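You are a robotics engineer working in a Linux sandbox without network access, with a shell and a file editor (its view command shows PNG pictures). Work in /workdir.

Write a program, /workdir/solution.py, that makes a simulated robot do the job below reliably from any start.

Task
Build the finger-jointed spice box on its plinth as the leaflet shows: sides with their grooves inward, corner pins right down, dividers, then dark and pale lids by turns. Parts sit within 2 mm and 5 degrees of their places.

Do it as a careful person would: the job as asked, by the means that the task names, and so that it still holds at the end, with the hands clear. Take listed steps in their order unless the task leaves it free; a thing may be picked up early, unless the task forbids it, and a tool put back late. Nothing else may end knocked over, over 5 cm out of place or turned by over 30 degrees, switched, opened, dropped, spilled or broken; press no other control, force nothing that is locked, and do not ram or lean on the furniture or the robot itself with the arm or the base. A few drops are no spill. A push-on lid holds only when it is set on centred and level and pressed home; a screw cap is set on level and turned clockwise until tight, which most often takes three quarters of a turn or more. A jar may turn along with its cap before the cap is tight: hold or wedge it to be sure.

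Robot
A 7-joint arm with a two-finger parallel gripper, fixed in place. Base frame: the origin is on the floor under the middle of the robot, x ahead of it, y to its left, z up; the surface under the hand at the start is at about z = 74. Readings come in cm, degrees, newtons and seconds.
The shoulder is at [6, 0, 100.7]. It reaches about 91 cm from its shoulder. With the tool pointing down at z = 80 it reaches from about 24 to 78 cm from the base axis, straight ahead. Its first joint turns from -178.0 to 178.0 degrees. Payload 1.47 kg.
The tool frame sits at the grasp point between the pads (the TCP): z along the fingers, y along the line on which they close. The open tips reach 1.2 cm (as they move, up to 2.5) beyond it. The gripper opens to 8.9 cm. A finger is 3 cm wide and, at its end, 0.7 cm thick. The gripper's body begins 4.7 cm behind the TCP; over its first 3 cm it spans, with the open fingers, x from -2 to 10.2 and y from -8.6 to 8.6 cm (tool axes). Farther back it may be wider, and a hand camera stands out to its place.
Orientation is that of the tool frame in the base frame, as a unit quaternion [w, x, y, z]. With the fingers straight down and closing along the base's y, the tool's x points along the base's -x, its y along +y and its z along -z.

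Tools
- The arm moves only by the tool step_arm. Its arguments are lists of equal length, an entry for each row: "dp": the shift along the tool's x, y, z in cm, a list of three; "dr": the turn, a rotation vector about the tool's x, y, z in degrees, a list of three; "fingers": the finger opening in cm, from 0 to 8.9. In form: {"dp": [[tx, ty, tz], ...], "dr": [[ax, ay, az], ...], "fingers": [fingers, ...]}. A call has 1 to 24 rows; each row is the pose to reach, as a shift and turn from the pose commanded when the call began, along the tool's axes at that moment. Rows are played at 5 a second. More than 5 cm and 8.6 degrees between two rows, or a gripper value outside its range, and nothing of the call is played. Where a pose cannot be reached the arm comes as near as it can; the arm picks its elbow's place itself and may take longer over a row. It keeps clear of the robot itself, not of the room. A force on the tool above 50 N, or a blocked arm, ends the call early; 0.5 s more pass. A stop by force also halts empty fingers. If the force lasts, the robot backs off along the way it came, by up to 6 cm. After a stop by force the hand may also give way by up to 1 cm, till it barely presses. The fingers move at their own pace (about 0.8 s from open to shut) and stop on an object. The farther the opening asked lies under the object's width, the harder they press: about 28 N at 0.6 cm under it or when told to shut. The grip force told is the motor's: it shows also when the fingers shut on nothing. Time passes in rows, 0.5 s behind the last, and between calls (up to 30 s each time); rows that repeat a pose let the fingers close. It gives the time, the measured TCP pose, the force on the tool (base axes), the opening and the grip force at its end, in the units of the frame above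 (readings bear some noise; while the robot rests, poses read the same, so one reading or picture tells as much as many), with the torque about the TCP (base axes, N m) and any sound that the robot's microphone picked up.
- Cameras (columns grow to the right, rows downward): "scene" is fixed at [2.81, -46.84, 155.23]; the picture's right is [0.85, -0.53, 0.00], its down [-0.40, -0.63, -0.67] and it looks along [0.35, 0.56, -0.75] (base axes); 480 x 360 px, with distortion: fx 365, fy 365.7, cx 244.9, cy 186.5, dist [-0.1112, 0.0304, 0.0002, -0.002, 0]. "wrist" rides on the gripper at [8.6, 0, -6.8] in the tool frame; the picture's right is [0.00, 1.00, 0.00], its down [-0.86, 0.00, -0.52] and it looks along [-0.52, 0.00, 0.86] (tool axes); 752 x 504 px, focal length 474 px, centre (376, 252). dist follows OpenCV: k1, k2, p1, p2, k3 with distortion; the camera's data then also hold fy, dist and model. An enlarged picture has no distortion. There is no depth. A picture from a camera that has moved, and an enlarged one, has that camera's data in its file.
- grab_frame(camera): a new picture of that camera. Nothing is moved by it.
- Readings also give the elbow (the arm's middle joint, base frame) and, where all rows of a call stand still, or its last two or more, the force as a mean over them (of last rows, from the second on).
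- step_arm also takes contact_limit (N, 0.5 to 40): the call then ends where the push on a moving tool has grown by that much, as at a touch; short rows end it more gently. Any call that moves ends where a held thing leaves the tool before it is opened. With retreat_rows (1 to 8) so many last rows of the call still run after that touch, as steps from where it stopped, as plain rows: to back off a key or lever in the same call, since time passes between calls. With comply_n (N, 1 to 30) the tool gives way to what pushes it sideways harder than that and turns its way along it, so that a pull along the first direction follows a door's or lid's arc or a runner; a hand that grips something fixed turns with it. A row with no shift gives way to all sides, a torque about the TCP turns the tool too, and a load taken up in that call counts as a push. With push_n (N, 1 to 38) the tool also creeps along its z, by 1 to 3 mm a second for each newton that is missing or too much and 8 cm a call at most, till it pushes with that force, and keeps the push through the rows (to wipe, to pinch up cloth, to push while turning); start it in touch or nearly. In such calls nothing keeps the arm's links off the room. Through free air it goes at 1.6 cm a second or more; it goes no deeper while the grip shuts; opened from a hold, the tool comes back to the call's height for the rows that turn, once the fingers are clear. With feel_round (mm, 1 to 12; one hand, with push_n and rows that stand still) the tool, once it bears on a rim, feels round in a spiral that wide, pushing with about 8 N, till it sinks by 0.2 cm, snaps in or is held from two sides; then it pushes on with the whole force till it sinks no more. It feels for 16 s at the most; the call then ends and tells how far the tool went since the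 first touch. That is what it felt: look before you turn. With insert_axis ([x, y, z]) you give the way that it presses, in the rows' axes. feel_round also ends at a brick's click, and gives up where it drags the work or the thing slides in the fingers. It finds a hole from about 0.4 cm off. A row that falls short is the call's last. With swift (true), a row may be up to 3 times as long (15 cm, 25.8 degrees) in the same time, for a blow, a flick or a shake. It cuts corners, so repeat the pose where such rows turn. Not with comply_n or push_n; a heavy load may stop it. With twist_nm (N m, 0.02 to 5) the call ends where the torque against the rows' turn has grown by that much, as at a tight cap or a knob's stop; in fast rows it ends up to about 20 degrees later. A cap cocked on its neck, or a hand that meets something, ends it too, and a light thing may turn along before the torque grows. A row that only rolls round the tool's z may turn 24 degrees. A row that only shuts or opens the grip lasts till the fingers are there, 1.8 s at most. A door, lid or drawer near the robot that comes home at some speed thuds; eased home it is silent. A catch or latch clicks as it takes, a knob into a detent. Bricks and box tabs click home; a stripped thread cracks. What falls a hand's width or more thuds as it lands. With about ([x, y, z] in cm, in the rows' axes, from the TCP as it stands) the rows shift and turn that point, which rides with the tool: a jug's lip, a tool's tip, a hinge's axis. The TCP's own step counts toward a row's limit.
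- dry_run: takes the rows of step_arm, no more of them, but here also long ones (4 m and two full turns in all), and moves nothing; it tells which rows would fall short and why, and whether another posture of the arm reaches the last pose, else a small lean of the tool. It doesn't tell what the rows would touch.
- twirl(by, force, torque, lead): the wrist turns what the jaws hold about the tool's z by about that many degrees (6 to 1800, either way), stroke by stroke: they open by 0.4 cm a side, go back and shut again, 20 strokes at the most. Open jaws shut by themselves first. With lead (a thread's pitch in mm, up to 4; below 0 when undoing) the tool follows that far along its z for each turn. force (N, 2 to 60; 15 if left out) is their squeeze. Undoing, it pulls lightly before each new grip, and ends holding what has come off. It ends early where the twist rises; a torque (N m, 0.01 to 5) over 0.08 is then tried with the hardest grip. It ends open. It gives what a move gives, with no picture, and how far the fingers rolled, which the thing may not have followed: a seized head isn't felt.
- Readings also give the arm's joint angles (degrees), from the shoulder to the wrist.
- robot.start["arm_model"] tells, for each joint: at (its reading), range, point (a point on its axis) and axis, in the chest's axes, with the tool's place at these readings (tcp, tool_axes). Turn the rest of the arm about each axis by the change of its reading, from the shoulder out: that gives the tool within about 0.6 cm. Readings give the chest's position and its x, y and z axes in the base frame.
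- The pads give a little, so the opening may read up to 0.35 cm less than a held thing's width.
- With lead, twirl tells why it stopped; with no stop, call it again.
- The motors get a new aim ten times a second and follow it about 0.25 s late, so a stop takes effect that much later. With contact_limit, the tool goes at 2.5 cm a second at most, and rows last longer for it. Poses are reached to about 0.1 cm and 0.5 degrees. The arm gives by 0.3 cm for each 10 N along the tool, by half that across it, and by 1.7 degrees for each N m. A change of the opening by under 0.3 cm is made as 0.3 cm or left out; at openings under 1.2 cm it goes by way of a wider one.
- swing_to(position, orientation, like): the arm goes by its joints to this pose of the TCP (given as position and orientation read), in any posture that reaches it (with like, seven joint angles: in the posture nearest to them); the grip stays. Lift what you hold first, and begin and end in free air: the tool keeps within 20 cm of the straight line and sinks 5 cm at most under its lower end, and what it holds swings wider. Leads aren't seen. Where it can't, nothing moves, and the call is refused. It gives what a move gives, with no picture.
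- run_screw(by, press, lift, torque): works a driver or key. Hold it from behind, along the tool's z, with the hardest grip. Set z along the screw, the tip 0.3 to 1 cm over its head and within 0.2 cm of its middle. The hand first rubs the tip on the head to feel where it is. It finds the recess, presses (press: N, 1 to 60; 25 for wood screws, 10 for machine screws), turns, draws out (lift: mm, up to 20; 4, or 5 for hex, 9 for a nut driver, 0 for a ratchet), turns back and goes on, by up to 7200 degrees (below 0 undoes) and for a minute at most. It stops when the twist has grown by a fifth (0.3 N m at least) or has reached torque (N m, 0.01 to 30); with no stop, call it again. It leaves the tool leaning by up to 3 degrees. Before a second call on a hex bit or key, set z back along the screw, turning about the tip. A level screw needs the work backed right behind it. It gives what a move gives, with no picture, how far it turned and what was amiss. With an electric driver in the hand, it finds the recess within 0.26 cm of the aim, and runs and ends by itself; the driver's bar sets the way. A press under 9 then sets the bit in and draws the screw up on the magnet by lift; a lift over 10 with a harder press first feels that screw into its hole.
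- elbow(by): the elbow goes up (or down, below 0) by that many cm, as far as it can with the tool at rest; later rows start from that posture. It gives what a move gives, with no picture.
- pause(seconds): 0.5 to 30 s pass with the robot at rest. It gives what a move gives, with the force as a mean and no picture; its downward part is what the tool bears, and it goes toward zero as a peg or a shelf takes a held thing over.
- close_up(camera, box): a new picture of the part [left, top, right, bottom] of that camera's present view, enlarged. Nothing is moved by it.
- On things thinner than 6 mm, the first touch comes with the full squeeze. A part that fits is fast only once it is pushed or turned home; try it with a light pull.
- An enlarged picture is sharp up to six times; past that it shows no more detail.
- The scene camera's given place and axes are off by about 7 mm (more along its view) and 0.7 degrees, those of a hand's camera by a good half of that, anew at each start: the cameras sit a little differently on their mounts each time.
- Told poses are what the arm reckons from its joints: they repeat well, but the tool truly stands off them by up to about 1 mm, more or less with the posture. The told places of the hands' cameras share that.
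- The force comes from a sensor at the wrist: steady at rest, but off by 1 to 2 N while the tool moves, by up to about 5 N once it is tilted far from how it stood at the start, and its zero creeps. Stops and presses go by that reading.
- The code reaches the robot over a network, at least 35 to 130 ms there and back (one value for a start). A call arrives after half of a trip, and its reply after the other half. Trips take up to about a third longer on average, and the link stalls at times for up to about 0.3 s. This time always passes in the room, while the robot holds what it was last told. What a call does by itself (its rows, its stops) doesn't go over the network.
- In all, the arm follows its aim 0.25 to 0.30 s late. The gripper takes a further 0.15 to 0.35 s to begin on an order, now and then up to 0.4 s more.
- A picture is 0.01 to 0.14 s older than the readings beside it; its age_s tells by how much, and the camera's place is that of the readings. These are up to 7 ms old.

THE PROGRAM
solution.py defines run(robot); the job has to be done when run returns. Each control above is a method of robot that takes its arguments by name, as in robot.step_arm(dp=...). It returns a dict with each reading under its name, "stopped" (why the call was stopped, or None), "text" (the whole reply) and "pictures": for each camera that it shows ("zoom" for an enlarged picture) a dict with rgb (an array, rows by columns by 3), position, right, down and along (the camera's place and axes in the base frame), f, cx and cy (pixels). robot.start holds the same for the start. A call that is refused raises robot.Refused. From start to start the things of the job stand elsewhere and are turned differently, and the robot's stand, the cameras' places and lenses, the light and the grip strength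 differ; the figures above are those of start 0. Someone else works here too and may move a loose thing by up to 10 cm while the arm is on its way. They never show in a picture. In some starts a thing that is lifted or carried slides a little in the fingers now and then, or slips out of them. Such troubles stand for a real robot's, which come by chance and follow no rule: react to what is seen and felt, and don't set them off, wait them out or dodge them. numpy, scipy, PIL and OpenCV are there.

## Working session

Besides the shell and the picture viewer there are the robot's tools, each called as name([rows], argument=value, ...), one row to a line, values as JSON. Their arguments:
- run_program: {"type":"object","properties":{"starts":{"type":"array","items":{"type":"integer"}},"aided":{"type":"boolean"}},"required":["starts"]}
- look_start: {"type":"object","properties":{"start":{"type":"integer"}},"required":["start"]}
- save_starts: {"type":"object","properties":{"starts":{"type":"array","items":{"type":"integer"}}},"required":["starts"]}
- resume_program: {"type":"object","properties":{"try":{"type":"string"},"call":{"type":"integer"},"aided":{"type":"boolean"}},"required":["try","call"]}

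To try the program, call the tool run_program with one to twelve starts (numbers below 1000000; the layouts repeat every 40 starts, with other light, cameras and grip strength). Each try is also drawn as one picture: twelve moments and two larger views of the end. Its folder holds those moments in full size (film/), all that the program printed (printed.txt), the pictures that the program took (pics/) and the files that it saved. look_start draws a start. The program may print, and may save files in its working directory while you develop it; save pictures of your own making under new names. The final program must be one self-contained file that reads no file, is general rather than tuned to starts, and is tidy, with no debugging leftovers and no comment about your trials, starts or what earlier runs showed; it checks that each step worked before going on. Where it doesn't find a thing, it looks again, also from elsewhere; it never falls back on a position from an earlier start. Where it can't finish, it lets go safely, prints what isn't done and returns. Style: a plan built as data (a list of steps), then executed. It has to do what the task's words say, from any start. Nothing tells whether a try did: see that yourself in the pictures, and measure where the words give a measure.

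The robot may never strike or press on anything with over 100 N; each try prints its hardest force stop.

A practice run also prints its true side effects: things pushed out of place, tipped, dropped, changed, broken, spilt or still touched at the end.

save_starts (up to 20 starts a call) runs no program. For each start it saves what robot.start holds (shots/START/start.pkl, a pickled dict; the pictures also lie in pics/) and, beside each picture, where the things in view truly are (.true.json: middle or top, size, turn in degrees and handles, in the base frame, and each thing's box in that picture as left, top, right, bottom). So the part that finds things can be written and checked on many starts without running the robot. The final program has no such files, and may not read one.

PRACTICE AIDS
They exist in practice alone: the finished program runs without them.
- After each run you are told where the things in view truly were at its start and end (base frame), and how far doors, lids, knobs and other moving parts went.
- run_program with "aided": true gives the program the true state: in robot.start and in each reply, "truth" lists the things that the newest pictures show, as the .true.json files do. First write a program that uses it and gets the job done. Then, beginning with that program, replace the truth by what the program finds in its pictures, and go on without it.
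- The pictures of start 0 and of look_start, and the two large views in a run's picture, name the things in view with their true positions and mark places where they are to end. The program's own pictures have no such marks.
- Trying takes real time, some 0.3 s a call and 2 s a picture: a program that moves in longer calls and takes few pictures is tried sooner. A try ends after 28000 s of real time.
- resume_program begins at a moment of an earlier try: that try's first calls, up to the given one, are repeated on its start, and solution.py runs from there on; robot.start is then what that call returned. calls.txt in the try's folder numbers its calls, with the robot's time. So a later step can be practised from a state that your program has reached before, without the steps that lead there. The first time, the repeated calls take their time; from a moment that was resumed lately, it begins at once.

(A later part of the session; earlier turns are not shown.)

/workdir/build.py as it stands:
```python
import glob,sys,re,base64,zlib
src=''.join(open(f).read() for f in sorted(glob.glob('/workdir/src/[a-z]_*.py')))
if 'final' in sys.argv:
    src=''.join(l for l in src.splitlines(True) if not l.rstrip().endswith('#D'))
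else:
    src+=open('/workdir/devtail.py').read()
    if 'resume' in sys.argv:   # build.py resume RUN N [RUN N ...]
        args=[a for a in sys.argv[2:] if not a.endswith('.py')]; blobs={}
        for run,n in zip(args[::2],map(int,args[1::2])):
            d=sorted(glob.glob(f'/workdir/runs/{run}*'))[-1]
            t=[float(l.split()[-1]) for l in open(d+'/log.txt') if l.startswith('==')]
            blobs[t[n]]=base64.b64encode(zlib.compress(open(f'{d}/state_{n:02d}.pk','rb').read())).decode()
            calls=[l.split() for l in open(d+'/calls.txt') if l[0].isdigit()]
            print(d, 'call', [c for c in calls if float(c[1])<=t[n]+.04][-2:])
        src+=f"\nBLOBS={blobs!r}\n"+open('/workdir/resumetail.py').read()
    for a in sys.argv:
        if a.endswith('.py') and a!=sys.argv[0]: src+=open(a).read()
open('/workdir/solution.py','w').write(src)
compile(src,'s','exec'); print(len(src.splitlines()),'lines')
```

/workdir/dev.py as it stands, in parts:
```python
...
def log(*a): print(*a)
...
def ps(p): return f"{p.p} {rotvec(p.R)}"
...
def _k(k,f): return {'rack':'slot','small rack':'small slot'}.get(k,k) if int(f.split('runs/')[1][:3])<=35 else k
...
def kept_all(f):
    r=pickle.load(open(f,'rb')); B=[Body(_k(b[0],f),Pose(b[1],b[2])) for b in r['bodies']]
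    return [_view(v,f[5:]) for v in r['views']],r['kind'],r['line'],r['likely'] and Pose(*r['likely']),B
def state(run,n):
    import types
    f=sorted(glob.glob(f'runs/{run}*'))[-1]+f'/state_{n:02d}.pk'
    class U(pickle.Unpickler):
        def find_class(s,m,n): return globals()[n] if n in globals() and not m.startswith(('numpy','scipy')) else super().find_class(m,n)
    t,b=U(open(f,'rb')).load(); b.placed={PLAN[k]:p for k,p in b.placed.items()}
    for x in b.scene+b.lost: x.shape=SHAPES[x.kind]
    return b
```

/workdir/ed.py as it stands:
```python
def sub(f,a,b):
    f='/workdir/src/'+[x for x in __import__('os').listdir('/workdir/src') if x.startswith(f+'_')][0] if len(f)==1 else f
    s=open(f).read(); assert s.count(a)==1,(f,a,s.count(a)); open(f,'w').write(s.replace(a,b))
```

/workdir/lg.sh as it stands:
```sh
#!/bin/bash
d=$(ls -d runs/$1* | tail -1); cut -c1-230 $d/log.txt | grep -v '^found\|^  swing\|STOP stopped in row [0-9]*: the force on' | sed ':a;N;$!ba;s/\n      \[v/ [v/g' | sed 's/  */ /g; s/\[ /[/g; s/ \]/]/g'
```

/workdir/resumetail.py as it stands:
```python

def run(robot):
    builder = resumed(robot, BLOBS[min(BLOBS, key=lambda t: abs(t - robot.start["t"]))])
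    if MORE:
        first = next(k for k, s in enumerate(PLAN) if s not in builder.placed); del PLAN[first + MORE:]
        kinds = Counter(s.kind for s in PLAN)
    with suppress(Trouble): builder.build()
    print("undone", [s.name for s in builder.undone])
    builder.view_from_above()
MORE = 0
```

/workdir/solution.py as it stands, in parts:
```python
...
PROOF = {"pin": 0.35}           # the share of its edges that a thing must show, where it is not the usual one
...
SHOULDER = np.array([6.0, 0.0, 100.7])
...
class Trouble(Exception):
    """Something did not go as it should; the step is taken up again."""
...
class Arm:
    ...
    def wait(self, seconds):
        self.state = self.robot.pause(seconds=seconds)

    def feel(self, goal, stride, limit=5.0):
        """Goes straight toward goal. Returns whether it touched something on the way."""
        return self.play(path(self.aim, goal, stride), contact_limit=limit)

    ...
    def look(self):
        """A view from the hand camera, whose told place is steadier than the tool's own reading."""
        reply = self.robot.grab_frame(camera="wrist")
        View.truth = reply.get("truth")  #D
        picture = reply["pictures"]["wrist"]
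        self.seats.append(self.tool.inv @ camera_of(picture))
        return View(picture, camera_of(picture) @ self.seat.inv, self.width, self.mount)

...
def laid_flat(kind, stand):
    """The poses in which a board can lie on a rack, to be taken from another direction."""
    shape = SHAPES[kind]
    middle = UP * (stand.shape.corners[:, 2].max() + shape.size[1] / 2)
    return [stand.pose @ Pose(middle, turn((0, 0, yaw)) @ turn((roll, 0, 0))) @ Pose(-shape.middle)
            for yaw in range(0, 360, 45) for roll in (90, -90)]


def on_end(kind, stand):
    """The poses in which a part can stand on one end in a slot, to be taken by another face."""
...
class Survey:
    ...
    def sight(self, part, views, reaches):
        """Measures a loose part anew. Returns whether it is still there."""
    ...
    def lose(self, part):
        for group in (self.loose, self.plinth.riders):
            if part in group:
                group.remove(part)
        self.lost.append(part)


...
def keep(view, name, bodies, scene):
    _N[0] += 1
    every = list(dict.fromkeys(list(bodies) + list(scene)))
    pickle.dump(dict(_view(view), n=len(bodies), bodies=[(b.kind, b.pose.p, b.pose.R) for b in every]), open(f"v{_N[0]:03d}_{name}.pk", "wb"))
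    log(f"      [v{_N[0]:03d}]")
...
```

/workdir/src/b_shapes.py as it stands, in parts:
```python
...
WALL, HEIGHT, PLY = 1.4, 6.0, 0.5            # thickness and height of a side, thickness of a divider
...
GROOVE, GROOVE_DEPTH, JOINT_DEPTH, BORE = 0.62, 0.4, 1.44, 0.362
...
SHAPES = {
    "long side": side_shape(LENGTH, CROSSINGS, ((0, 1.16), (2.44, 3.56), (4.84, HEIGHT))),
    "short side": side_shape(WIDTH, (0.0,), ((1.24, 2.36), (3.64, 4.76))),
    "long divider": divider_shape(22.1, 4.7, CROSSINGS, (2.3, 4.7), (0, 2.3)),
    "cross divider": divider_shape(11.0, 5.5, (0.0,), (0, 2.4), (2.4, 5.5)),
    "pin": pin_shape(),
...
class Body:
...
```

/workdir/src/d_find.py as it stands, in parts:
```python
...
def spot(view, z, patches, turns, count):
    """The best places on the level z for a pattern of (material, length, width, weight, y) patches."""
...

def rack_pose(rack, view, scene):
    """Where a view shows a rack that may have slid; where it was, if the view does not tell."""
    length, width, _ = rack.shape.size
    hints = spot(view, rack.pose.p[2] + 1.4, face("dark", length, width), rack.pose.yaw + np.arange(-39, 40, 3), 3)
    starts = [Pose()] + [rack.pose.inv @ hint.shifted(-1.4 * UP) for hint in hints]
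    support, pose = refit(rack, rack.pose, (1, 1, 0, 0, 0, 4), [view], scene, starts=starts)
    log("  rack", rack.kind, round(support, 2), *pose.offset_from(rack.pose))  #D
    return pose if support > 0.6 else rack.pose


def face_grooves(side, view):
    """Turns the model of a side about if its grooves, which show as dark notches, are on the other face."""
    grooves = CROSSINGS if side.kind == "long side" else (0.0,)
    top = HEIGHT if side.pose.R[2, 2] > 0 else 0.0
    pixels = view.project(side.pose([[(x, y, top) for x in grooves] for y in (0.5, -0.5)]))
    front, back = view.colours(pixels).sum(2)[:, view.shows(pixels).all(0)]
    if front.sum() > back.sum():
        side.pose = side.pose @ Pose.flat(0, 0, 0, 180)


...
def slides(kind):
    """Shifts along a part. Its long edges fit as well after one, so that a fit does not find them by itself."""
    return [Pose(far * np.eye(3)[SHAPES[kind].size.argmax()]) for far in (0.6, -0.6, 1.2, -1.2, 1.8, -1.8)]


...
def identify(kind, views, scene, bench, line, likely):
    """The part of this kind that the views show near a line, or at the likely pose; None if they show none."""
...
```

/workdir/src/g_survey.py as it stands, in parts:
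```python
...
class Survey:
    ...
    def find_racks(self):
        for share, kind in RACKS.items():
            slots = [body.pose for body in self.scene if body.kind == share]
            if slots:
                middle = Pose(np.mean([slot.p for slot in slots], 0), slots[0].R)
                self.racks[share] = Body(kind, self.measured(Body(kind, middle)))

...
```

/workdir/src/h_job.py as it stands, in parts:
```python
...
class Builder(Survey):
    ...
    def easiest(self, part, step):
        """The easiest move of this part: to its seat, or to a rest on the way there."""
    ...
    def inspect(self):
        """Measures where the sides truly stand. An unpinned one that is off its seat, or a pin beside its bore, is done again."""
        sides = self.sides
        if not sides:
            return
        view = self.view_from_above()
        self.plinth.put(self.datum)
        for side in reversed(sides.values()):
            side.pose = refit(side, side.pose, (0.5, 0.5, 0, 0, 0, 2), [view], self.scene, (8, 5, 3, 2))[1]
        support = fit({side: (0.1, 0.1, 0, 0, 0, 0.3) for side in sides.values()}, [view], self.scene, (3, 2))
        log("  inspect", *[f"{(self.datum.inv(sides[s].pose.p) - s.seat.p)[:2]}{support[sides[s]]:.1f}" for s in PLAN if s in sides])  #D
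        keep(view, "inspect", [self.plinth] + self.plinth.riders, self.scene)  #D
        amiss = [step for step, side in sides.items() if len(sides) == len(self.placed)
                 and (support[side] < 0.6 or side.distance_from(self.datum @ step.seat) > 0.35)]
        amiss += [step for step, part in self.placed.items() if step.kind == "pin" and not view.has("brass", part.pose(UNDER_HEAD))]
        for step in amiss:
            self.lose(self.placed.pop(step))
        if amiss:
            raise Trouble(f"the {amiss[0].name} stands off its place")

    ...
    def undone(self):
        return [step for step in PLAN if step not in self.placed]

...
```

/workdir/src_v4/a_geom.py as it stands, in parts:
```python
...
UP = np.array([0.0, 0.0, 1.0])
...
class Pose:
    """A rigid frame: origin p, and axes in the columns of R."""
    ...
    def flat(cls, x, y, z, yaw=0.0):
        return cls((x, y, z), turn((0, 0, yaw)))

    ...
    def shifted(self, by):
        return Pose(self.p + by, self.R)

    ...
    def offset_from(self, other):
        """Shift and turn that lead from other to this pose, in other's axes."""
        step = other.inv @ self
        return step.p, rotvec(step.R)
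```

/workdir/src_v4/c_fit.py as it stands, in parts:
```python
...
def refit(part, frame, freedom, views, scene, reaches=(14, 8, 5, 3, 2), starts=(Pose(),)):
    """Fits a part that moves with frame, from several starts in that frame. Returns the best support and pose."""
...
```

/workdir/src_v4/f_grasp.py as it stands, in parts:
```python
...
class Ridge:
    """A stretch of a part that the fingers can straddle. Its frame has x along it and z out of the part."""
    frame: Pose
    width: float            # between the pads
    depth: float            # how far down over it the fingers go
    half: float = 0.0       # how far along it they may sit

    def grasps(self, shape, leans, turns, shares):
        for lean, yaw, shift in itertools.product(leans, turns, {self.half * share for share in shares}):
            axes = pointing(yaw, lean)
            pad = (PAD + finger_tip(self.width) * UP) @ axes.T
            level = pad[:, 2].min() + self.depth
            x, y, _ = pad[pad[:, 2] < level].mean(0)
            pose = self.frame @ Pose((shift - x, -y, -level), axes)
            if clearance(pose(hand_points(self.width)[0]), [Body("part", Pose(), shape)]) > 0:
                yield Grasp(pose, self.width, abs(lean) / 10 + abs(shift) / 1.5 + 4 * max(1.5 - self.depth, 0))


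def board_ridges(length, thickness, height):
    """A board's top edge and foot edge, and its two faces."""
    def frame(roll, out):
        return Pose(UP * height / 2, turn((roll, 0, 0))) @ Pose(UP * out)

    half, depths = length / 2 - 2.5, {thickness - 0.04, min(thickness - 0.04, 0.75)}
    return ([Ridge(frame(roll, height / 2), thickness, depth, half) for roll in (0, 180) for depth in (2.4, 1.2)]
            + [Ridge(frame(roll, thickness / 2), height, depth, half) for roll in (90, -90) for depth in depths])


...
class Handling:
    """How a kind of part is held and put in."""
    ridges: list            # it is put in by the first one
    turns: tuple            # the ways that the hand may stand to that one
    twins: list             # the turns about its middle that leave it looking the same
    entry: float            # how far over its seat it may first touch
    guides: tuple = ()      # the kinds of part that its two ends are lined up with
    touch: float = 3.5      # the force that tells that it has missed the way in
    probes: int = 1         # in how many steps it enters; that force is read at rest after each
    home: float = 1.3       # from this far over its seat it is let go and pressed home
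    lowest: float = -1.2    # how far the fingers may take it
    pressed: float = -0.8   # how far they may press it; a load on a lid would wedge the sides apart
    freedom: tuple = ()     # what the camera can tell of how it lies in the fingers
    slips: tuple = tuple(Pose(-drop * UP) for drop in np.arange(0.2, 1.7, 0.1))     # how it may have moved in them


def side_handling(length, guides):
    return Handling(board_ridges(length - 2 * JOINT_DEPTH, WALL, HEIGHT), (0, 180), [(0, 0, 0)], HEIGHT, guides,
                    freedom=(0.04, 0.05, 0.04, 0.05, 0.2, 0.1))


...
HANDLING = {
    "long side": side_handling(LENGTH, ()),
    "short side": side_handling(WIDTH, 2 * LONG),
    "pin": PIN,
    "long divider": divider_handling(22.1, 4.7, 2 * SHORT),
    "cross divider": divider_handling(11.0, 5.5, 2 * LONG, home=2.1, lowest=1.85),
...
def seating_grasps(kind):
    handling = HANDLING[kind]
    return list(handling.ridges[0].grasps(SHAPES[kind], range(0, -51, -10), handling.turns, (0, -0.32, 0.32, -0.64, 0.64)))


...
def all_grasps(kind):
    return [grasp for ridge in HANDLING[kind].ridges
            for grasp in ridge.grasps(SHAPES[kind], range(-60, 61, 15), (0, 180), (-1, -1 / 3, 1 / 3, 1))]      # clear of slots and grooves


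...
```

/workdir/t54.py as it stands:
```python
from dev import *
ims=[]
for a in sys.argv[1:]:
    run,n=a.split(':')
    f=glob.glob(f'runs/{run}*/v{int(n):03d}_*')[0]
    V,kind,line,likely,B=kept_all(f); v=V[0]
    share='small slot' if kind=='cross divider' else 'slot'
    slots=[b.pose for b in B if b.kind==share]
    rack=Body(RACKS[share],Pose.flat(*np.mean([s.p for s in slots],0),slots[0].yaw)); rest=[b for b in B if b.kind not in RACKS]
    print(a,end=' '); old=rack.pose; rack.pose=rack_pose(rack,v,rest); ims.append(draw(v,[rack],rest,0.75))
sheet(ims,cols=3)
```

View /workdir/pics/a.png

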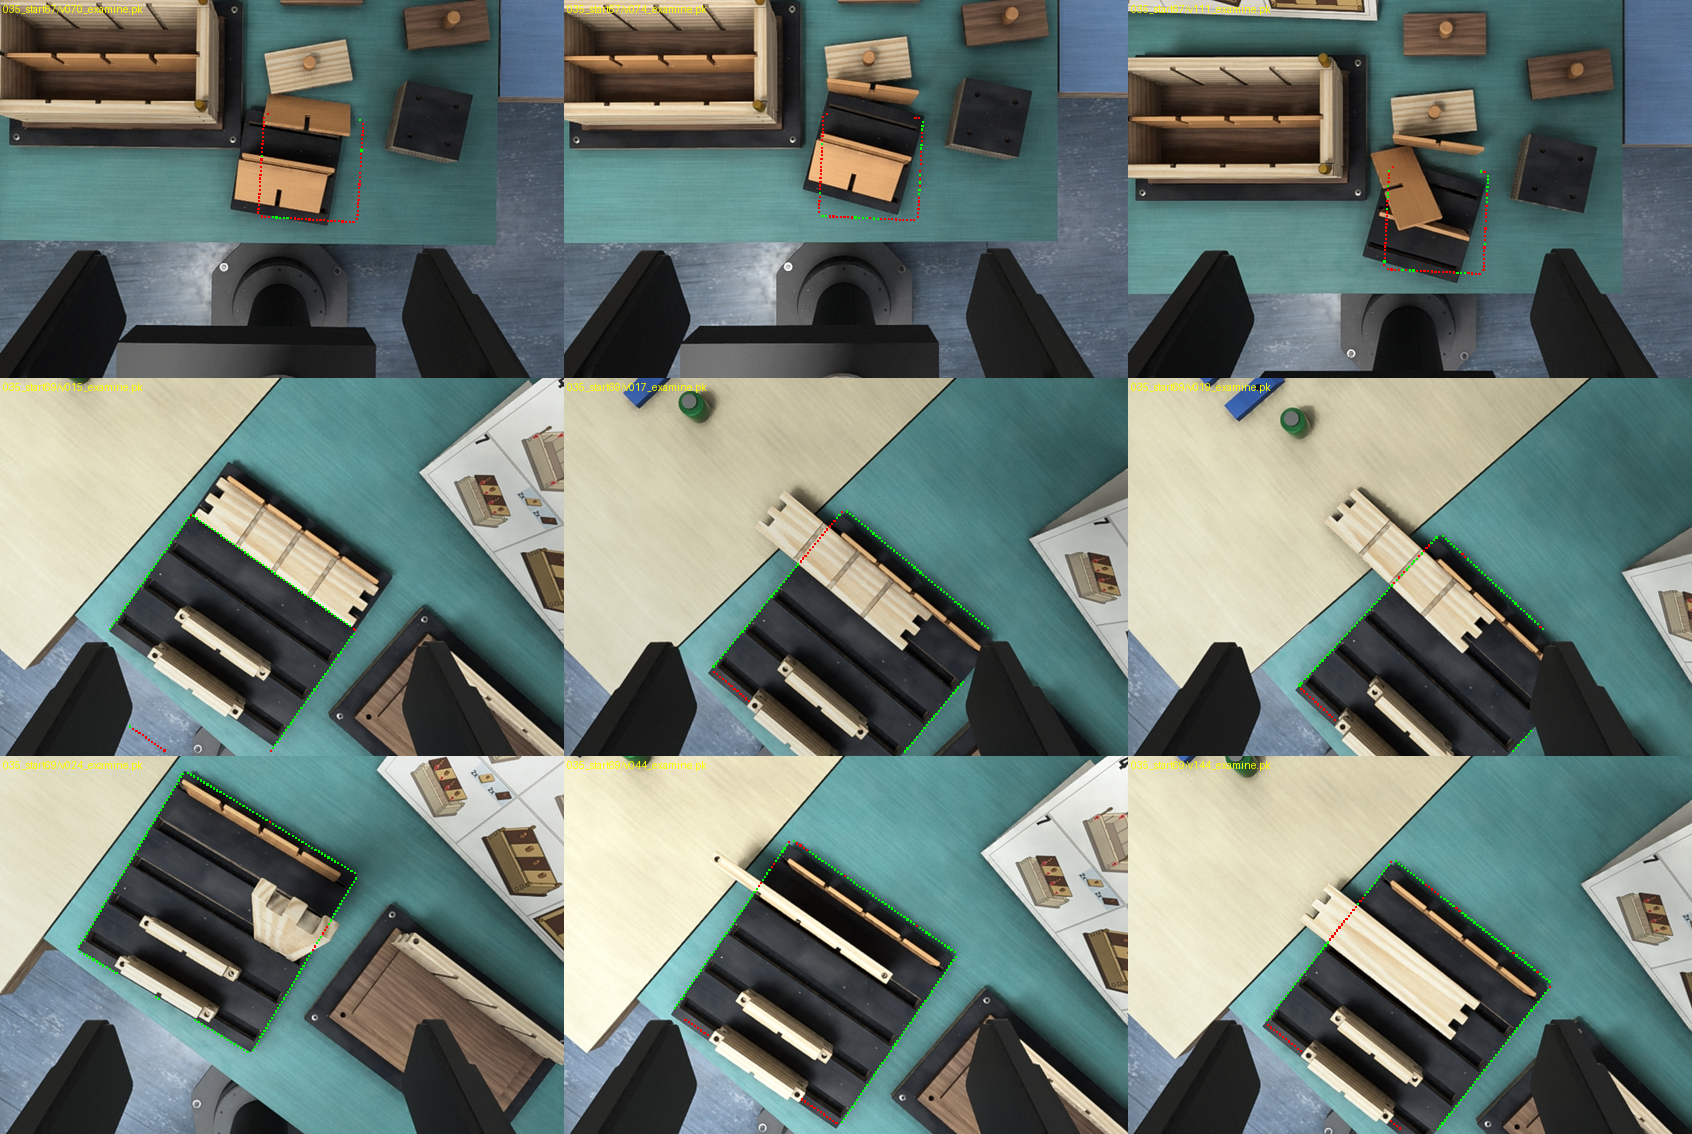

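```bash
cd /workdir && export OMP_NUM_THREADS=1 && python3 - <<'EOF'
import re
s=open('src/d_find.py').read()
a=s.index('def rack_pose'); b=s.index('def face_grooves')
s=s[:a]+'''def rack_pose(rack, view, scene):
    """Where a view shows a rack that may have slid. Parts may cover it, so it is known by the gap that it leaves in the mat."""
    length, width, _ = rack.shape.size
    rim = (length + 2) * (width + 2) - length * width
    gap = [("mat", length + 2, width + 2, 1 + length * width / rim, 0), ("mat", length, width, -2 * length * width / rim, 0)]
    for top in spot(view, rack.pose.p[2] + 1.4, gap, rack.pose.yaw + np.arange(-30, 31), 5):
        if math.dist(top.p, rack.pose.p) < 11:
            hint = Body(rack.kind, top.shifted(-1.4 * UP))
            support, pose = refit(hint, hint.pose, (0.2, 0.2, 0, 0, 0, 1), [view], scene, (3, 2, 2))
            log("  rack", rack.kind, round(support, 2), *pose.offset_from(rack.pose), *pose.offset_from(hint.pose))  #D
            return pose if support > 0.5 else rack.pose
    return rack.pose


'''+s[b:]
open('src/d_find.py','w').write(s)
from ed import sub
sub('g','middle = Pose(np.mean([slot.p for slot in slots], 0), slots[0].R)','middle = Pose.flat(*np.mean([slot.p for slot in slots], 0), slots[0].yaw)')
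EOF
python3 t54.py 035_start67:{70,74,111} 035_start69:{15,17,19,24,44,144} 2>&1 | tail -20; cp pics/a.png pics/b.png; python3 t54.py 035_start67:{63,68,77,81,86,106} 035_start72:{28,33}
```

```text
035_start67:70   rack small rack 0.88 [ 3.015  0.031 -0.   ] [ 0.    0.   -6.19] [ 0.11  -0.067 -0.   ] [0.   0.   0.81]
035_start67:74   rack small rack 0.83 [ 1.017 -1.798 -0.   ] [  0.     -0.    -12.494] [-0.037  0.071 -0.   ] [ 0.    -0.    -0.494]
035_start67:111   rack small rack 0.84 [ 1.597  0.102 -0.   ] [ -0.     -0.    -13.191] [-0.063  0.071 -0.   ] [-0.    -0.    -0.191]
035_start69:15   rack rack 0.93 [-0.067  0.199 -0.   ] [-0.    -0.     0.118] [-0.006  0.142 -0.   ] [-0.    -0.     0.118]
035_start69:17   rack rack 0.8 [-0.033  0.197 -0.   ] [-0.    -0.     0.149] [-0.007  0.129 -0.   ] [-0.    -0.     0.149]
035_start69:19   rack rack 0.83 [-0.03   0.186 -0.   ] [-0.    -0.     0.131] [-0.07  -0.037 -0.   ] [-0.    -0.     0.131]
035_start69:24   rack rack 0.97 [-0.089  0.2   -0.   ] [-0.     0.     0.051] [ 0.178  0.031 -0.   ] [-0.     0.     0.051]
035_start69:44   rack rack 0.9 [-0.015  0.252 -0.   ] [-0.    -0.     0.173] [-0.059  0.097 -0.   ] [-0.    -0.     0.173]
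035_start69:144   rack rack 0.83 [-0.828  1.316 -0.   ] [-0.    -0.     0.189] [ 0.054 -0.06  -0.   ] [-0.    -0.     0.189]
035_start67:63   rack small rack 1.0 [-0.052 -0.007 -0.   ] [0.    0.    0.224] [-0.05   0.109 -0.   ] [0.    0.    0.224]
035_start67:68   rack small rack 0.78 [-0.072  0.041 -0.   ] [-0.     0.    -0.035] [ 0.027 -0.08  -0.   ] [-0.     0.    -0.035]
035_start67:77   rack small rack 0.73 [ 1.12  -1.438 -0.   ] [ -0.     -0.    -12.572] [-0.092 -0.066 -0.   ] [-0.    -0.    -0.572]
035_start67:81   rack small rack 0.95 [ 1.574  0.086 -0.   ] [  0.      0.    -13.293] [-0.002  0.156 -0.   ] [-0.     0.    -0.293]
035_start67:86   rack small rack 0.94 [ 1.557  0.07  -0.   ] [  0.      0.    -13.299] [-0.027  0.096 -0.   ] [ 0.     0.    -0.299]
035_start67:106   rack small rack 0.87 [ 1.564  0.082 -0.   ] [ -0.     0.   -13.24] [-0.06   0.107 -0.   ] [-0.    0.   -0.24]
035_start72:28   rack rack 1.0 [ 0.027  0.118 -0.   ] [ 0.    -0.     0.104] [ 0.089 -0.083 -0.   ] [ 0.    -0.     0.104]
035_start72:33   rack rack 1.0 [ 0.015  0.117 -0.   ] [-0.     0.     0.116] [ 0.02  -0.072 -0.   ] [-0.     0.     0.116]
```

View /workdir/pics/b.png

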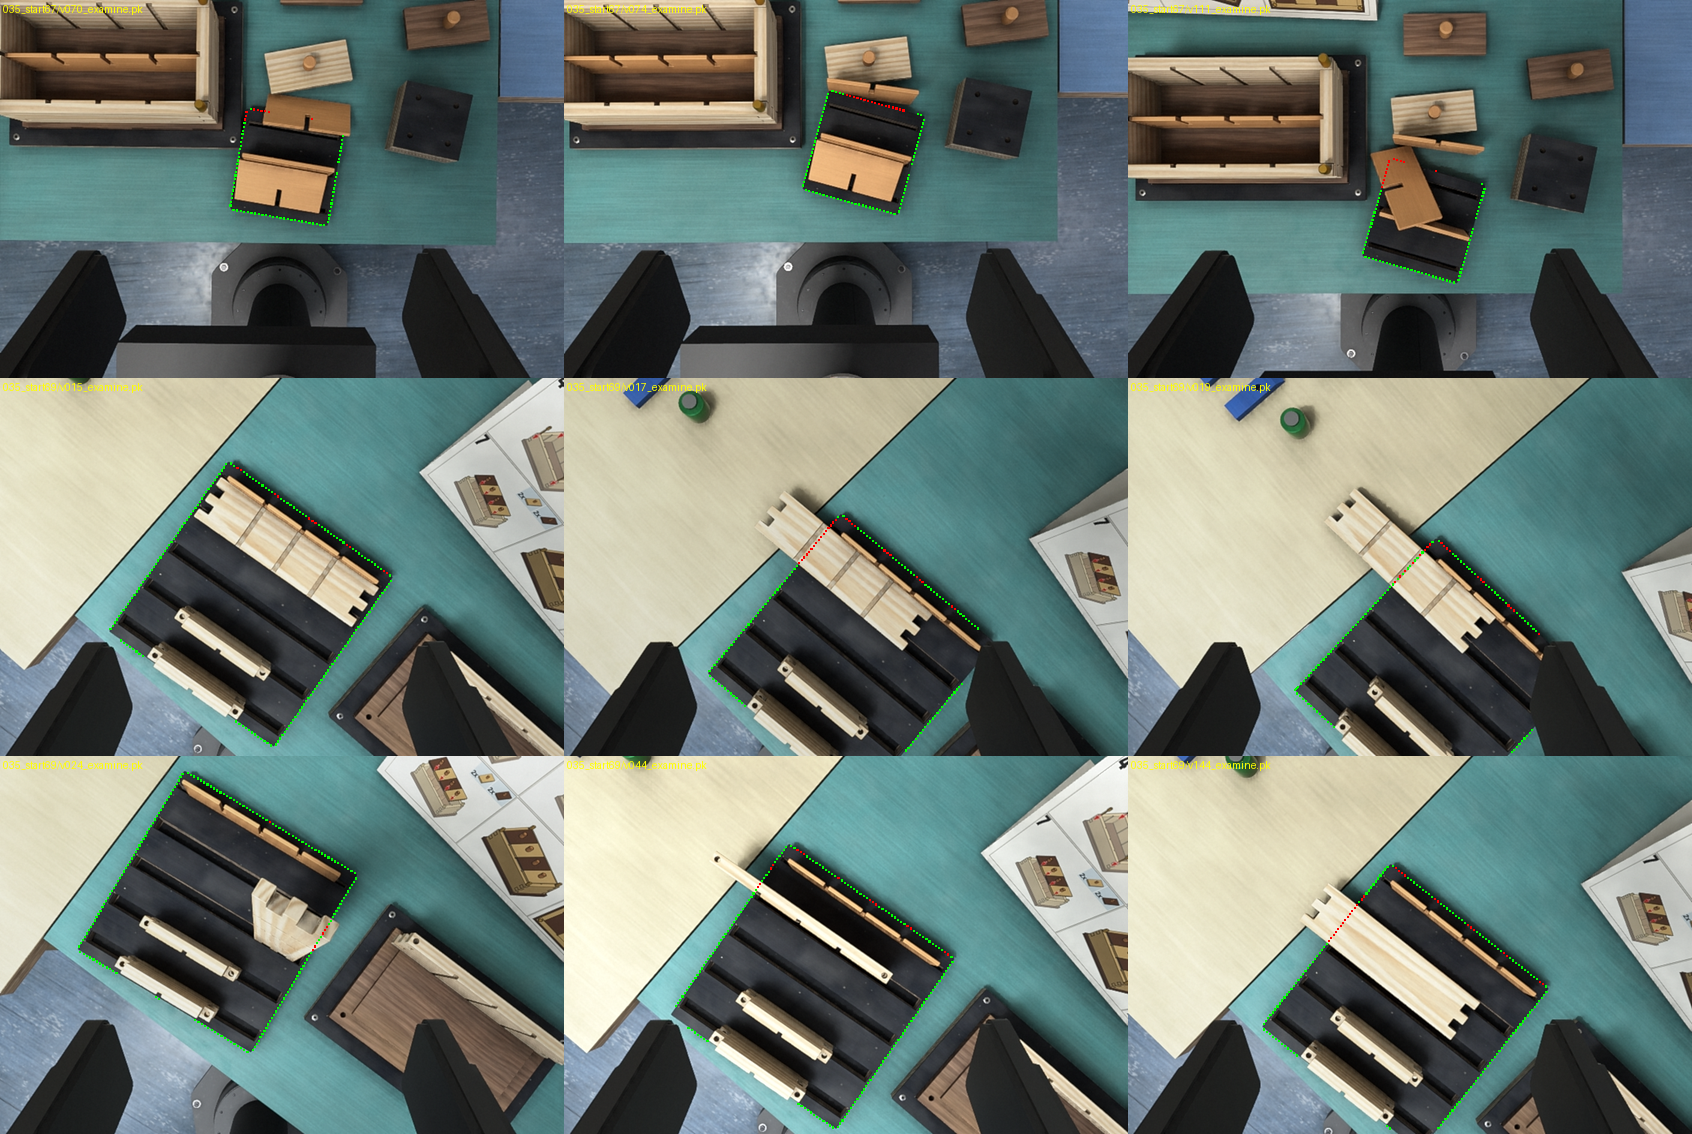

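```bash
cd /workdir && export OMP_NUM_THREADS=1 && python3 - <<'EOF'
from ed import sub
sub('f','''    half: float = 0.0       # how far along it they may sit

    def grasps(self, shape, leans, turns, shares):
        for lean, yaw, shift in itertools.product(leans, turns, {self.half * share for share in shares}):
''','''    half: float = 0.0       # how far along it they may sit
    square: bool = False    # whether they have to stand square to it to hold

    def grasps(self, shape, leans, turns, shares):
        for lean, yaw, shift in itertools.product((0,) if self.square else leans, turns, {self.half * share for share in shares}):
''')
sub('f','''    return ([Ridge(frame(roll, height / 2), thickness, depth, half) for roll in (0, 180) for depth in (2.4, 1.2)]
            + [Ridge(frame(roll, thickness / 2), height, depth, half) for roll in (90, -90) for depth in depths])''',
'''    return ([Ridge(frame(roll, height / 2), thickness, depth, half, depth < 1) for roll in (0, 180) for depth in (2.4, 1.2, 0.5)]
            + [Ridge(frame(roll, thickness / 2), height, depth, half) for roll in (90, -90) for depth in depths])''')
sub('f','''    ridges: list            # it is put in by the first one
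    turns: tuple            # the ways that the hand may stand to that one
''','''    ridges: list            # it is put in by those on its top
    turns: tuple            # the ways that the hand may stand to those
''')
sub('f','''    return list(handling.ridges[0].grasps(SHAPES[kind], range(0, -51, -10), handling.turns, (0, -0.32, 0.32, -0.64, 0.64)))''',
'''    return [grasp for ridge in handling.ridges if ridge.frame.R[2, 2] > 0.9
            for grasp in ridge.grasps(SHAPES[kind], range(0, -51, -10), handling.turns, (0, -0.32, 0.32, -0.64, 0.64))]''')
sub('f','''    return Handling(board_ridges(length - 2 * JOINT_DEPTH, WALL, HEIGHT), (0, 180), [(0, 0, 0)], HEIGHT, guides,
                    freedom=(0.04, 0.05, 0.04, 0.05, 0.2, 0.1))''','''    lengthwise = tuple(Pose((sign * far, 0, 0)) for far in np.arange(0.25, 1.8, 0.25) for sign in (1, -1))
    return Handling(board_ridges(length - 2 * JOINT_DEPTH, WALL, HEIGHT), (0, 180), [(0, 0, 0)], HEIGHT, guides,
                    freedom=(0.04, 0.05, 0.04, 0.05, 0.2, 0.1), slips=Handling.slips + lengthwise)''')
sub('h','''            side.pose = refit(side, side.pose, (0.5, 0.5, 0, 0, 0, 2), [view], self.scene, (8, 5, 3, 2))[1]
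''','''            for starts in ([Pose()], [Pose()] + slides(side.kind)):
                support, side.pose = refit(side, side.pose, (0.5, 0.5, 0, 0, 0, 2), [view], self.scene, (8, 5, 3, 2), starts)
                if support > SURE or len(sides) < len(self.placed):
                    break
''')
s=open('dev.py').read()
s=s.replace("    for x in b.scene+b.lost: x.shape=SHAPES[x.kind]","    for x in sum(b.stands.values(),[]): x.kind=_k(x.kind,f)\n    b.racks=getattr(b,'racks',{})\n    for x in b.scene+b.lost: x.shape=SHAPES[x.kind]")
open('dev.py','w').write(s)
EOF
cat > t55.py <<'EOF'
from dev import *
import time
b=state('035_start67',11)
V,kind,line,likely,B=kept_all('runs/035_start67/v068_examine.pk')
p=identify(kind,V,B,Body("bench",Pose(b.bench*UP)),line,likely); b.lost.clear(); b.loose.append(p)
step=b.undone[0]
for part in b.loose:
    if part.kind==step.kind:
        t=time.time(); m=b.easiest(part,step); print(bool(part.stand),ps(part.pose),round(m.cost,1),m.final,ps(m.grasp.pose),m.grasp.width,round(time.time()-t,1))
print({k:(len(seating_grasps(k)),len(all_grasps(k))) for k in HANDLING})
EOF
python3 t55.py; cat t29.py | head -40
```

```text
  identify [(0.94, 0.7), (0.94, 0.7), (0.94, 0.7), (0.93, 0.7), (0.32, -0.04)]
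True [39.674 -3.837 74.227] [-0.    -0.    87.087] 1.8 True [0.    0.    6.884] [  0. 180.   0.] 0.5 1.7
False [34.631 -3.616 75.714] [-49.868  52.31  -81.624] 100.1 True [0.    0.    5.684] [  0. 180.   0.] 0.5 26.1
False [44.412 -3.825 77.267] [-93.106  97.711 -49.293] 100.1 True [0.    0.    5.684] [  0. 180.   0.] 0.5 28.8
{'long side': (130, 468), 'short side': (130, 556), 'pin': (6, 108), 'long divider': (130, 376), 'cross divider': (130, 420), 'dark lid': (144, 90), 'pale lid': (144, 90)}
from dev import *
for s in range(40):
    t=json.load(open(f'shots/{s}/pics/000_scene.true.json')); t=t if isinstance(t,list) else t['things']
    B=bodies_of(t); out=[]
    for b in B:
        if b.kind=='long divider' : pass
        b.stand=Body(LOOKS[b.kind][0].stand,b.pose)
    order=list(HANDLING)
    for b in B:
        obst=[x for x in B if order.index(x.kind)>order.index(b.kind)]+[x.stand for x in B if x.stand.kind!='mat']+[Body('bench',Pose((0,0,74)))]
        G=seating_grasps(b.kind)
        c=[(min(g.effort(p,obst) for p in twins(b.kind,b.pose)[:2 if b.kind!='pin' else 12])+g.cost,g) for g in G]
        e,g=min(c,key=lambda x:x[0])
        if e>5: out.append(f"{b.kind} r={np.linalg.norm(b.pose.p[:2]-(6,0)):.0f} e={e:.1f} gc={g.cost:.1f}")
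    print(s,len(B),*out,sep=' | ')
```

```bash
cd /workdir && ./lg.sh 035_start66 | cut -c1-190 | awk '/corner pin 3/{f=1} f' | head -75; ./lg.sh 035_start65 | cut -c1-190 | grep -B12 -A8 'TROUBLE' | head -50
```

```text
== corner pin 3 380.7
 (state 6)
choice 0.8 True [29.09 -34. 74.47] [-0. -0. 120.] grasp [-0. 0. 9.82] [0. 180. 0.] 1.1 goal [-11.45 5.9 -0.9] [0. -0. 90.]
 sight 0.84 [0.08 0.03 -0.04] [0.07 -0.03 -0.02] [v043]
 sight 0.91 [0. 0. 0.04] [0.02 -0.06 -0.02] [v044]
 gripped 1.09 28.0 [-0.1 -0.5 0.] [v045]
 lined up [0.11 -0.04 0.] [0.03 0.01 -0.]
 lean -0.2 0.506
 hold 0.32 0.47 [-0. -0. -0.43] [0. -0. 0.]
 box [0.01 -0.02] -0.0 [v046]
 lowered (0, 0, 0) 5.586 [-0.3 -0.5 -0.2] [0.06, -0.03, 0.01] aim-tool [-0. 0. 0.12]
 lean -6.6 0.442
 hold 0.19 0.3 [1.01 0. 0.04] [-0. -6.6 0.02]
 box [-0.03 0.12] 0.077 [v047]
 lowered (0, 0.09, 0) 6.777 [-0.2 -0.3 0.7] [0.02, 0.02, 0.02] aim-tool [0. -0. -0.03]
 lean -2.0 0.9
 hold 0.49 0.54 [0.31 -0. 0.02] [-0. -2. 0.01]
 box [-0.02 0.13] 0.029 [v048]
 lowered (0, -0.09, 0) 6.759 [0. -0.4 0.9] [0.01, 0.04, 0.03] aim-tool [0. 0. -0.03]
 lean -2.0 0.332
 hold 0.6 0.62 [0.31 -0. -0.02] [-0. -2. 0.01]
 box [-0.03 0.1] 0.043 [v049]
 lowered (0.15, 0, 0) 6.628 [-0.1 -0.1 -0.4] [0.01, 0.0, 0.02] aim-tool [0.05 -0.03 0.01]
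 lean -2.4 0.767
 hold 0.41 0.43 [0.37 -0. -0.06] [-0. -2.4 0.01]
 box [-0.03 0.11] 0.077 [v050]
 lowered (-0.15, 0, 0) 4.499 [0.2 0. -0.3] [-0.01, 0.04, 0.03] aim-tool [-0.04 -0. 0.28]
 lean -13.0 0.343
 hold 0.27 0.27 [1.99 -0. 0.24] [-0.02 -13. 0.12]
 box [-0.01 0.04] 0.009 [v051]
 lowered (0, 0, 0.6) 4.371 [0. 0.2 1.1] [-0.03, 0.04, 0.02] aim-tool [0. -0. -0.03]
 hold 0.25 0.37 [-0. 0. 0.02] [0. -0. -0.]
 box [-0.03 -0.01] -0.011 [v052]
 lowered (0, 0, -0.6) 3.163 [0.3 0.1 0.8] [-0.02, 0.04, 0.02] aim-tool [-0.08 0.01 -0.02]
 hold 0.26 0.47 [-0.11 0.02 2.24] [-0. 0. -0.]
 box [-0.03 -0.07] 0.025 [v053]
 lowered (0, 0, 0) 2.072 [0.4 0.3 0.3] [-0.02, 0.09, 0.02] aim-tool [0. -0. -0.01]
TROUBLE the pin does not go in
== corner pin 3 485.6
 (state 7)
 put down 0 2.435 [0.5 -0.5 -0.3] 1.02
 put down 0.1 2.475 [0.3 -0.9 0.1] 1.02
 put down -0.1 -0.175 [0.3 -0.7 0.5] 1.02
 examine pin [24.88 -33.34 73.87] [v054]
 identify [(0.97, 0.06), (0.96, 0.06), (0.94, 0.05), (0.96, 0.06), (0.97, 0.14)]
 level 0.972 0.819 2.992
 inspect [-0.02 -0.14]0.5 [-0. 0.14]0.4 [0.03 -0.04]1.0 [-0.07 -0.15]0.6 [v055]
 pushed far long side [0.06 0.02 0.04] [0.5 -0.4 0.4]
 inspect [-0.02 -0.13]1.0 [0. 0.16]0.4 [0.05 0.03]1.0 [-0.08 -0.17]1.0 [v056]
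 pushed near long side [-0.03 0.03 -0.01] [-1.3 -0.7 0.4]
 inspect [-0.02 -0.1]1.0 [0.02 0.01]1.0 [0.01 -0.01]1.0 [-0.06 -0.15]1.0 [v057]
choice 1.0 True [24.5 -33.37 74.49] [-0. -0. 112.1] grasp [-0. 0. 9.82] [0. 180. 0.] 1.1 goal [-11.45 5.9 -0.9] [0. -0. 60.]
 sight 0.39 [0.02 -0.07 -0.01] [-0.06 -0.01 -0.] [v058]
 sight 0.5 [-0. -0.05 0.01] [-0.35 0. -0.01] [v059]
 gripped 1.12 27.9 [0.2 -0.3 0.2] [v060]
 lined up [0.01 -0.02 0.] [-0.19 0.03 -0.]
 lean -0.0 0.399
 hold 0.5 0.5 [0. 0. 0.02] [-0. -0. -0.]
 box [-0.03 -0.02] -0.043 [v061]
 lowered (0, 0, 0) 0.104 [0.2 -0.6 -0.1] [0.07, 0.05, 0.01] aim-tool [-0.02 0.01 0.05]
 pressed 2.5 True 0.039 0.045 [0. -0.3 0.2]
 inspect [-0.03 -0.12]1.0 [0.02 0.05]1.0 [0.04 -0.01]1.0 [-0.06 -0.06]1.0 [v062]
== corner pin 4 630.0
 (state 8)
 pushed far long side [0.04 0.04 0.03] [0.5 -0.5 0.1]
 inspect [-0.02 -0.07]1.0 [0.02 0.05]1.0 [0. 0.04]1.0 [-0.05 -0.05]1.0 [v063]
choice 0.9 True [29.88 -29.29 74.47] [0. 0. 120.] grasp [-0. 0. 9.82] [0. 180. 0.] 1.1 goal [-11.45 -5.9 -0.9] [0. -0. 90.]
 sight 0.74 [-0.03 -0.25 -0.02] [0.27 -0.06 -0.01] [v064]
 sight 0.84 [0.03 -0.01 -0.05] [0.04 -0.06 0.02] [v065]
 gripped 1.09 28.1 [-0.1 -0.4 0.1] [v066]
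 lined up [-0.12 0.02 0.] [-0.05 0.11 -0.]
 STOP stopped in row 4: the held thing left th [-0.1 -0.4 1.] 0.0
TROUBLE stopped in row 4: the held thing left the tool; the commanded pose is now the measured one
DROPPED pin [30.13 -29.03 95.35] in box frame [-39.27 11.79 19.18]
== corner pin 4 665.4
 inspect [0.03 -0.03]0.9 [0.03 0.04]1.0 [0.07 0.02]0.9 [-0.03 -0.]0.9 [v057]
== cross divider 1 550.0
 (state 9)
choice 0.3 True [32.83 -18.52 74.29] [-0. -0. 87.6] grasp [0. 0. 5.68] [0. 180. 0.] 0.5 goal [-0. 0. 0.5] [0. -0. 90.]
 sight 1.0 [0.04 -0.02 -0.02] [-0. 0.01 0.13] [v058]
 sight 0.96 [0.01 -0.03 -0.] [-0.26 0. -0.16] [v059]
 gripped 0.48 20.9 [-0.2 0.4 0.2] [v060]
 lined up [0.04 -0.03 0.] [-0.03 -0.03 0.]
 box [-0.01 0.02] -0.038 [v061]
 lowered (0, 0, 0) 1.866 [-0.2 0.5 -0.2] [-0.04, -0.03, 0.02] aim-tool [-0. -0. -0.02]
 pressed 2.5 True -0.001 0.011 [-0.2 0.4 0.4]
 STOP stopped in row 4: the arm was blocked (a [0.6 0.6 -0.3] 8.88
TROUBLE stopped in row 4: the arm was blocked (arm near the robot's body); the commanded pose is now the measured one
== cross divider 2 609.9
 (state 10)
choice 0.4 True [37.62 -18.75 74.27] [-0. -0. 87.6] grasp [0. 0. 5.68] [0. 180. 0.] 0.5 goal [5.5 -0. 0.5] [0. -0. 90.]
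 sight 1.0 [0.04 -0. 0.03] [0. 0.01 0.21] [v062]
 sight 0.99 [-0.03 -0. 0.04] [-0.13 0.02 -0.15] [v063]
 gripped 0.48 20.8 [-0.5 0.4 0.4] [v064]
 lined up [0.06 -0.03 0.] [-0.02 -0.03 0.]
 box [0. -0.01] -0.001 [v065]
```

```bash
cd /workdir && python3 - <<'EOF'
import glob,re
rows=[]
for f in sorted(glob.glob('runs/03[0-5]_*/log.txt')):
    L=[l for l in open(f) if not l.startswith('      [v')]
    step=''
    for i,l in enumerate(L):
        if l.startswith('=='): step=l[3:].strip()
        if l.startswith('choice'):
            S=[];end=''
            for m in L[i+1:i+14]:
                if m.startswith('  sight'): S.append(float(m.split()[1]))
                if m.startswith(('  gripped','TROUBLE','==','  shove')): end=m.strip()[:45]; break
            if S and min(S)<0.5: rows.append((S,f[5:17],step,end))
for r in sorted(rows): print(*r)
EOF
```

```text
[0.19, 0.22] 033_start96/ test cross divider 531.9 TROUBLE the cross divider has been moved
[0.2, 0.17] 035_start69/ near long side 2778.1 TROUBLE the long side is not where it was see
[0.28, 0.43] 035_start69/ near long side 3914.2 gripped 1.41 28.1 [ 1.1  1.1 -0.2]
[0.29, 0.49] 034_start64/ cross divider 2 2489.7 TROUBLE stopped in row 1: the force on the to
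[0.38, 0.37] 034_start64/ left short side 278.3 TROUBLE the short side is not where it was se
[0.39, 0.5] 035_start66/ corner pin 3 485.6 gripped 1.12 27.9 [ 0.2 -0.3  0.2]
[0.42, 0.54] 033_start101 test long side 1510.0 gripped 1.4 27.5 [-0.4  0.6 -1.3]
[0.45, 0.52] 032_start101 test long side 192.5 gripped 1.4 28.2 [ 0.1  0.6 -1.7]
[0.45, 0.7] 031_start63/ near long side 418.3 gripped 1.4 27.7 [-0.1  0.2 -0.1]
[0.45, 0.79] 033_start63/ test long side 1924.4 gripped 1.4 27.7 [ 0.2  0.4 -0.5]
[0.49, 0.4] 031_start63/ far long side 88.5 TROUBLE the long side has been moved
[0.49, 0.76] 032_start101 test pin 396.3 gripped 1.08 27.7 [-0.2  0.8  0. ]
[0.74, 0.46] 034_start64/ cross divider 2 2110.0 TROUBLE the fingers met something at the cros
[0.91, 0.44] 035_start75/ pale lid on bay 2 793.3 TROUBLE the pale lid is not where it was seen
[0.92, 0.38] 035_start70/ pale lid on bay 4 1007.0 TROUBLE the pale lid is not where it was seen
[0.92, 0.39] 035_start68/ pale lid on bay 2 817.9 TROUBLE the pale lid is not where it was seen
```

```bash
cd /workdir && export OMP_NUM_THREADS=1 && python3 - <<'EOF'
from ed import sub
sub('g','''        """Measures a loose part anew. Returns whether it is still there."""''','''        """Measures a loose part anew. One in a stand shows so plainly that a poor fit means that it has gone."""''')
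sub('g','''        if support > PROOF.get(part.kind, 0.65):
            part.pose = pose
        keep(views[-1], "sight", [part], self.scene)  #D
        return part.pose is pose
''','''        keep(views[-1], "sight", [Body(part.kind, pose)], [b for b in self.scene if b is not part])  #D
        if support > PROOF.get(part.kind, 0.65):
            part.pose = pose
        elif part.stand:
            self.lose(part)
            raise Trouble(f"the {part.kind} is not where it was seen")
''')
sub('h','''        blocked = arm.feel(part.pose @ grasp.pose @ back, 0.5, 8.0)
        arm.wait(0.5)
        if blocked or (not self.sight(part, views + [arm.look()], (4, 3, 2)) and part.stand):
            self.lose(part)
            raise Trouble(f"the {part.kind} is not where it was seen")
''','''        if arm.feel(part.pose @ grasp.pose @ back, 0.5, 8.0):
            self.lose(part)
            raise Trouble(f"the hand met something over the {part.kind}")
        arm.wait(0.5)
        self.sight(part, views + [arm.look()], (4, 3, 2))
''')
sub('h','''for aside in (0, 0.1, -0.1, 0.2, -0.2, 0.3, -0.3, 0.4, -0.4, 0.55, -0.55):''','''for aside in sorted(np.arange(-8, 9) * 0.11, key=abs):''')
sub('h','''        racks = sorted(self.stands["long side"] + self.stands["short side"], key=lambda stand: math.dist(stand.pose.p, SHOULDER))[1:3]
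        if kind.endswith("lid"):
            poses += [pose for rack in racks for pose in on_end(kind, rack)]
''','''        wide = sorted(self.stands["long side"] + self.stands["short side"], key=lambda stand: math.dist(stand.pose.p, SHOULDER))[1:3]
        if kind.endswith("lid"):
            poses += [pose for slot in wide for pose in on_end(kind, slot)]
''')
sub('h','''for rack in racks for pose in laid_flat(kind, rack)''','''for slot in wide for pose in laid_flat(kind, slot)''')
EOF
python3 build.py && python3 -c "import ast;ast.parse(open('solution.py').read())" && python3 t29.py | awk -F'|' 'NF>2' | head
```

```text
1927 lines
2 | 16 | long divider r=77 e=6.0 gc=4.0
5 | 14 | long divider r=78 e=6.0 gc=4.0
11 | 16 | long divider r=79 e=6.0 gc=4.0
13 | 15 | long divider r=78 e=8.1 gc=5.0
16 | 16 | long divider r=79 e=11.3 gc=6.8
24 | 16 | long divider r=79 e=7.1 gc=4.0
28 | 16 | long divider r=79 e=8.0 gc=5.0
38 | 16 | pale lid r=82 e=5.8 gc=4.0
```

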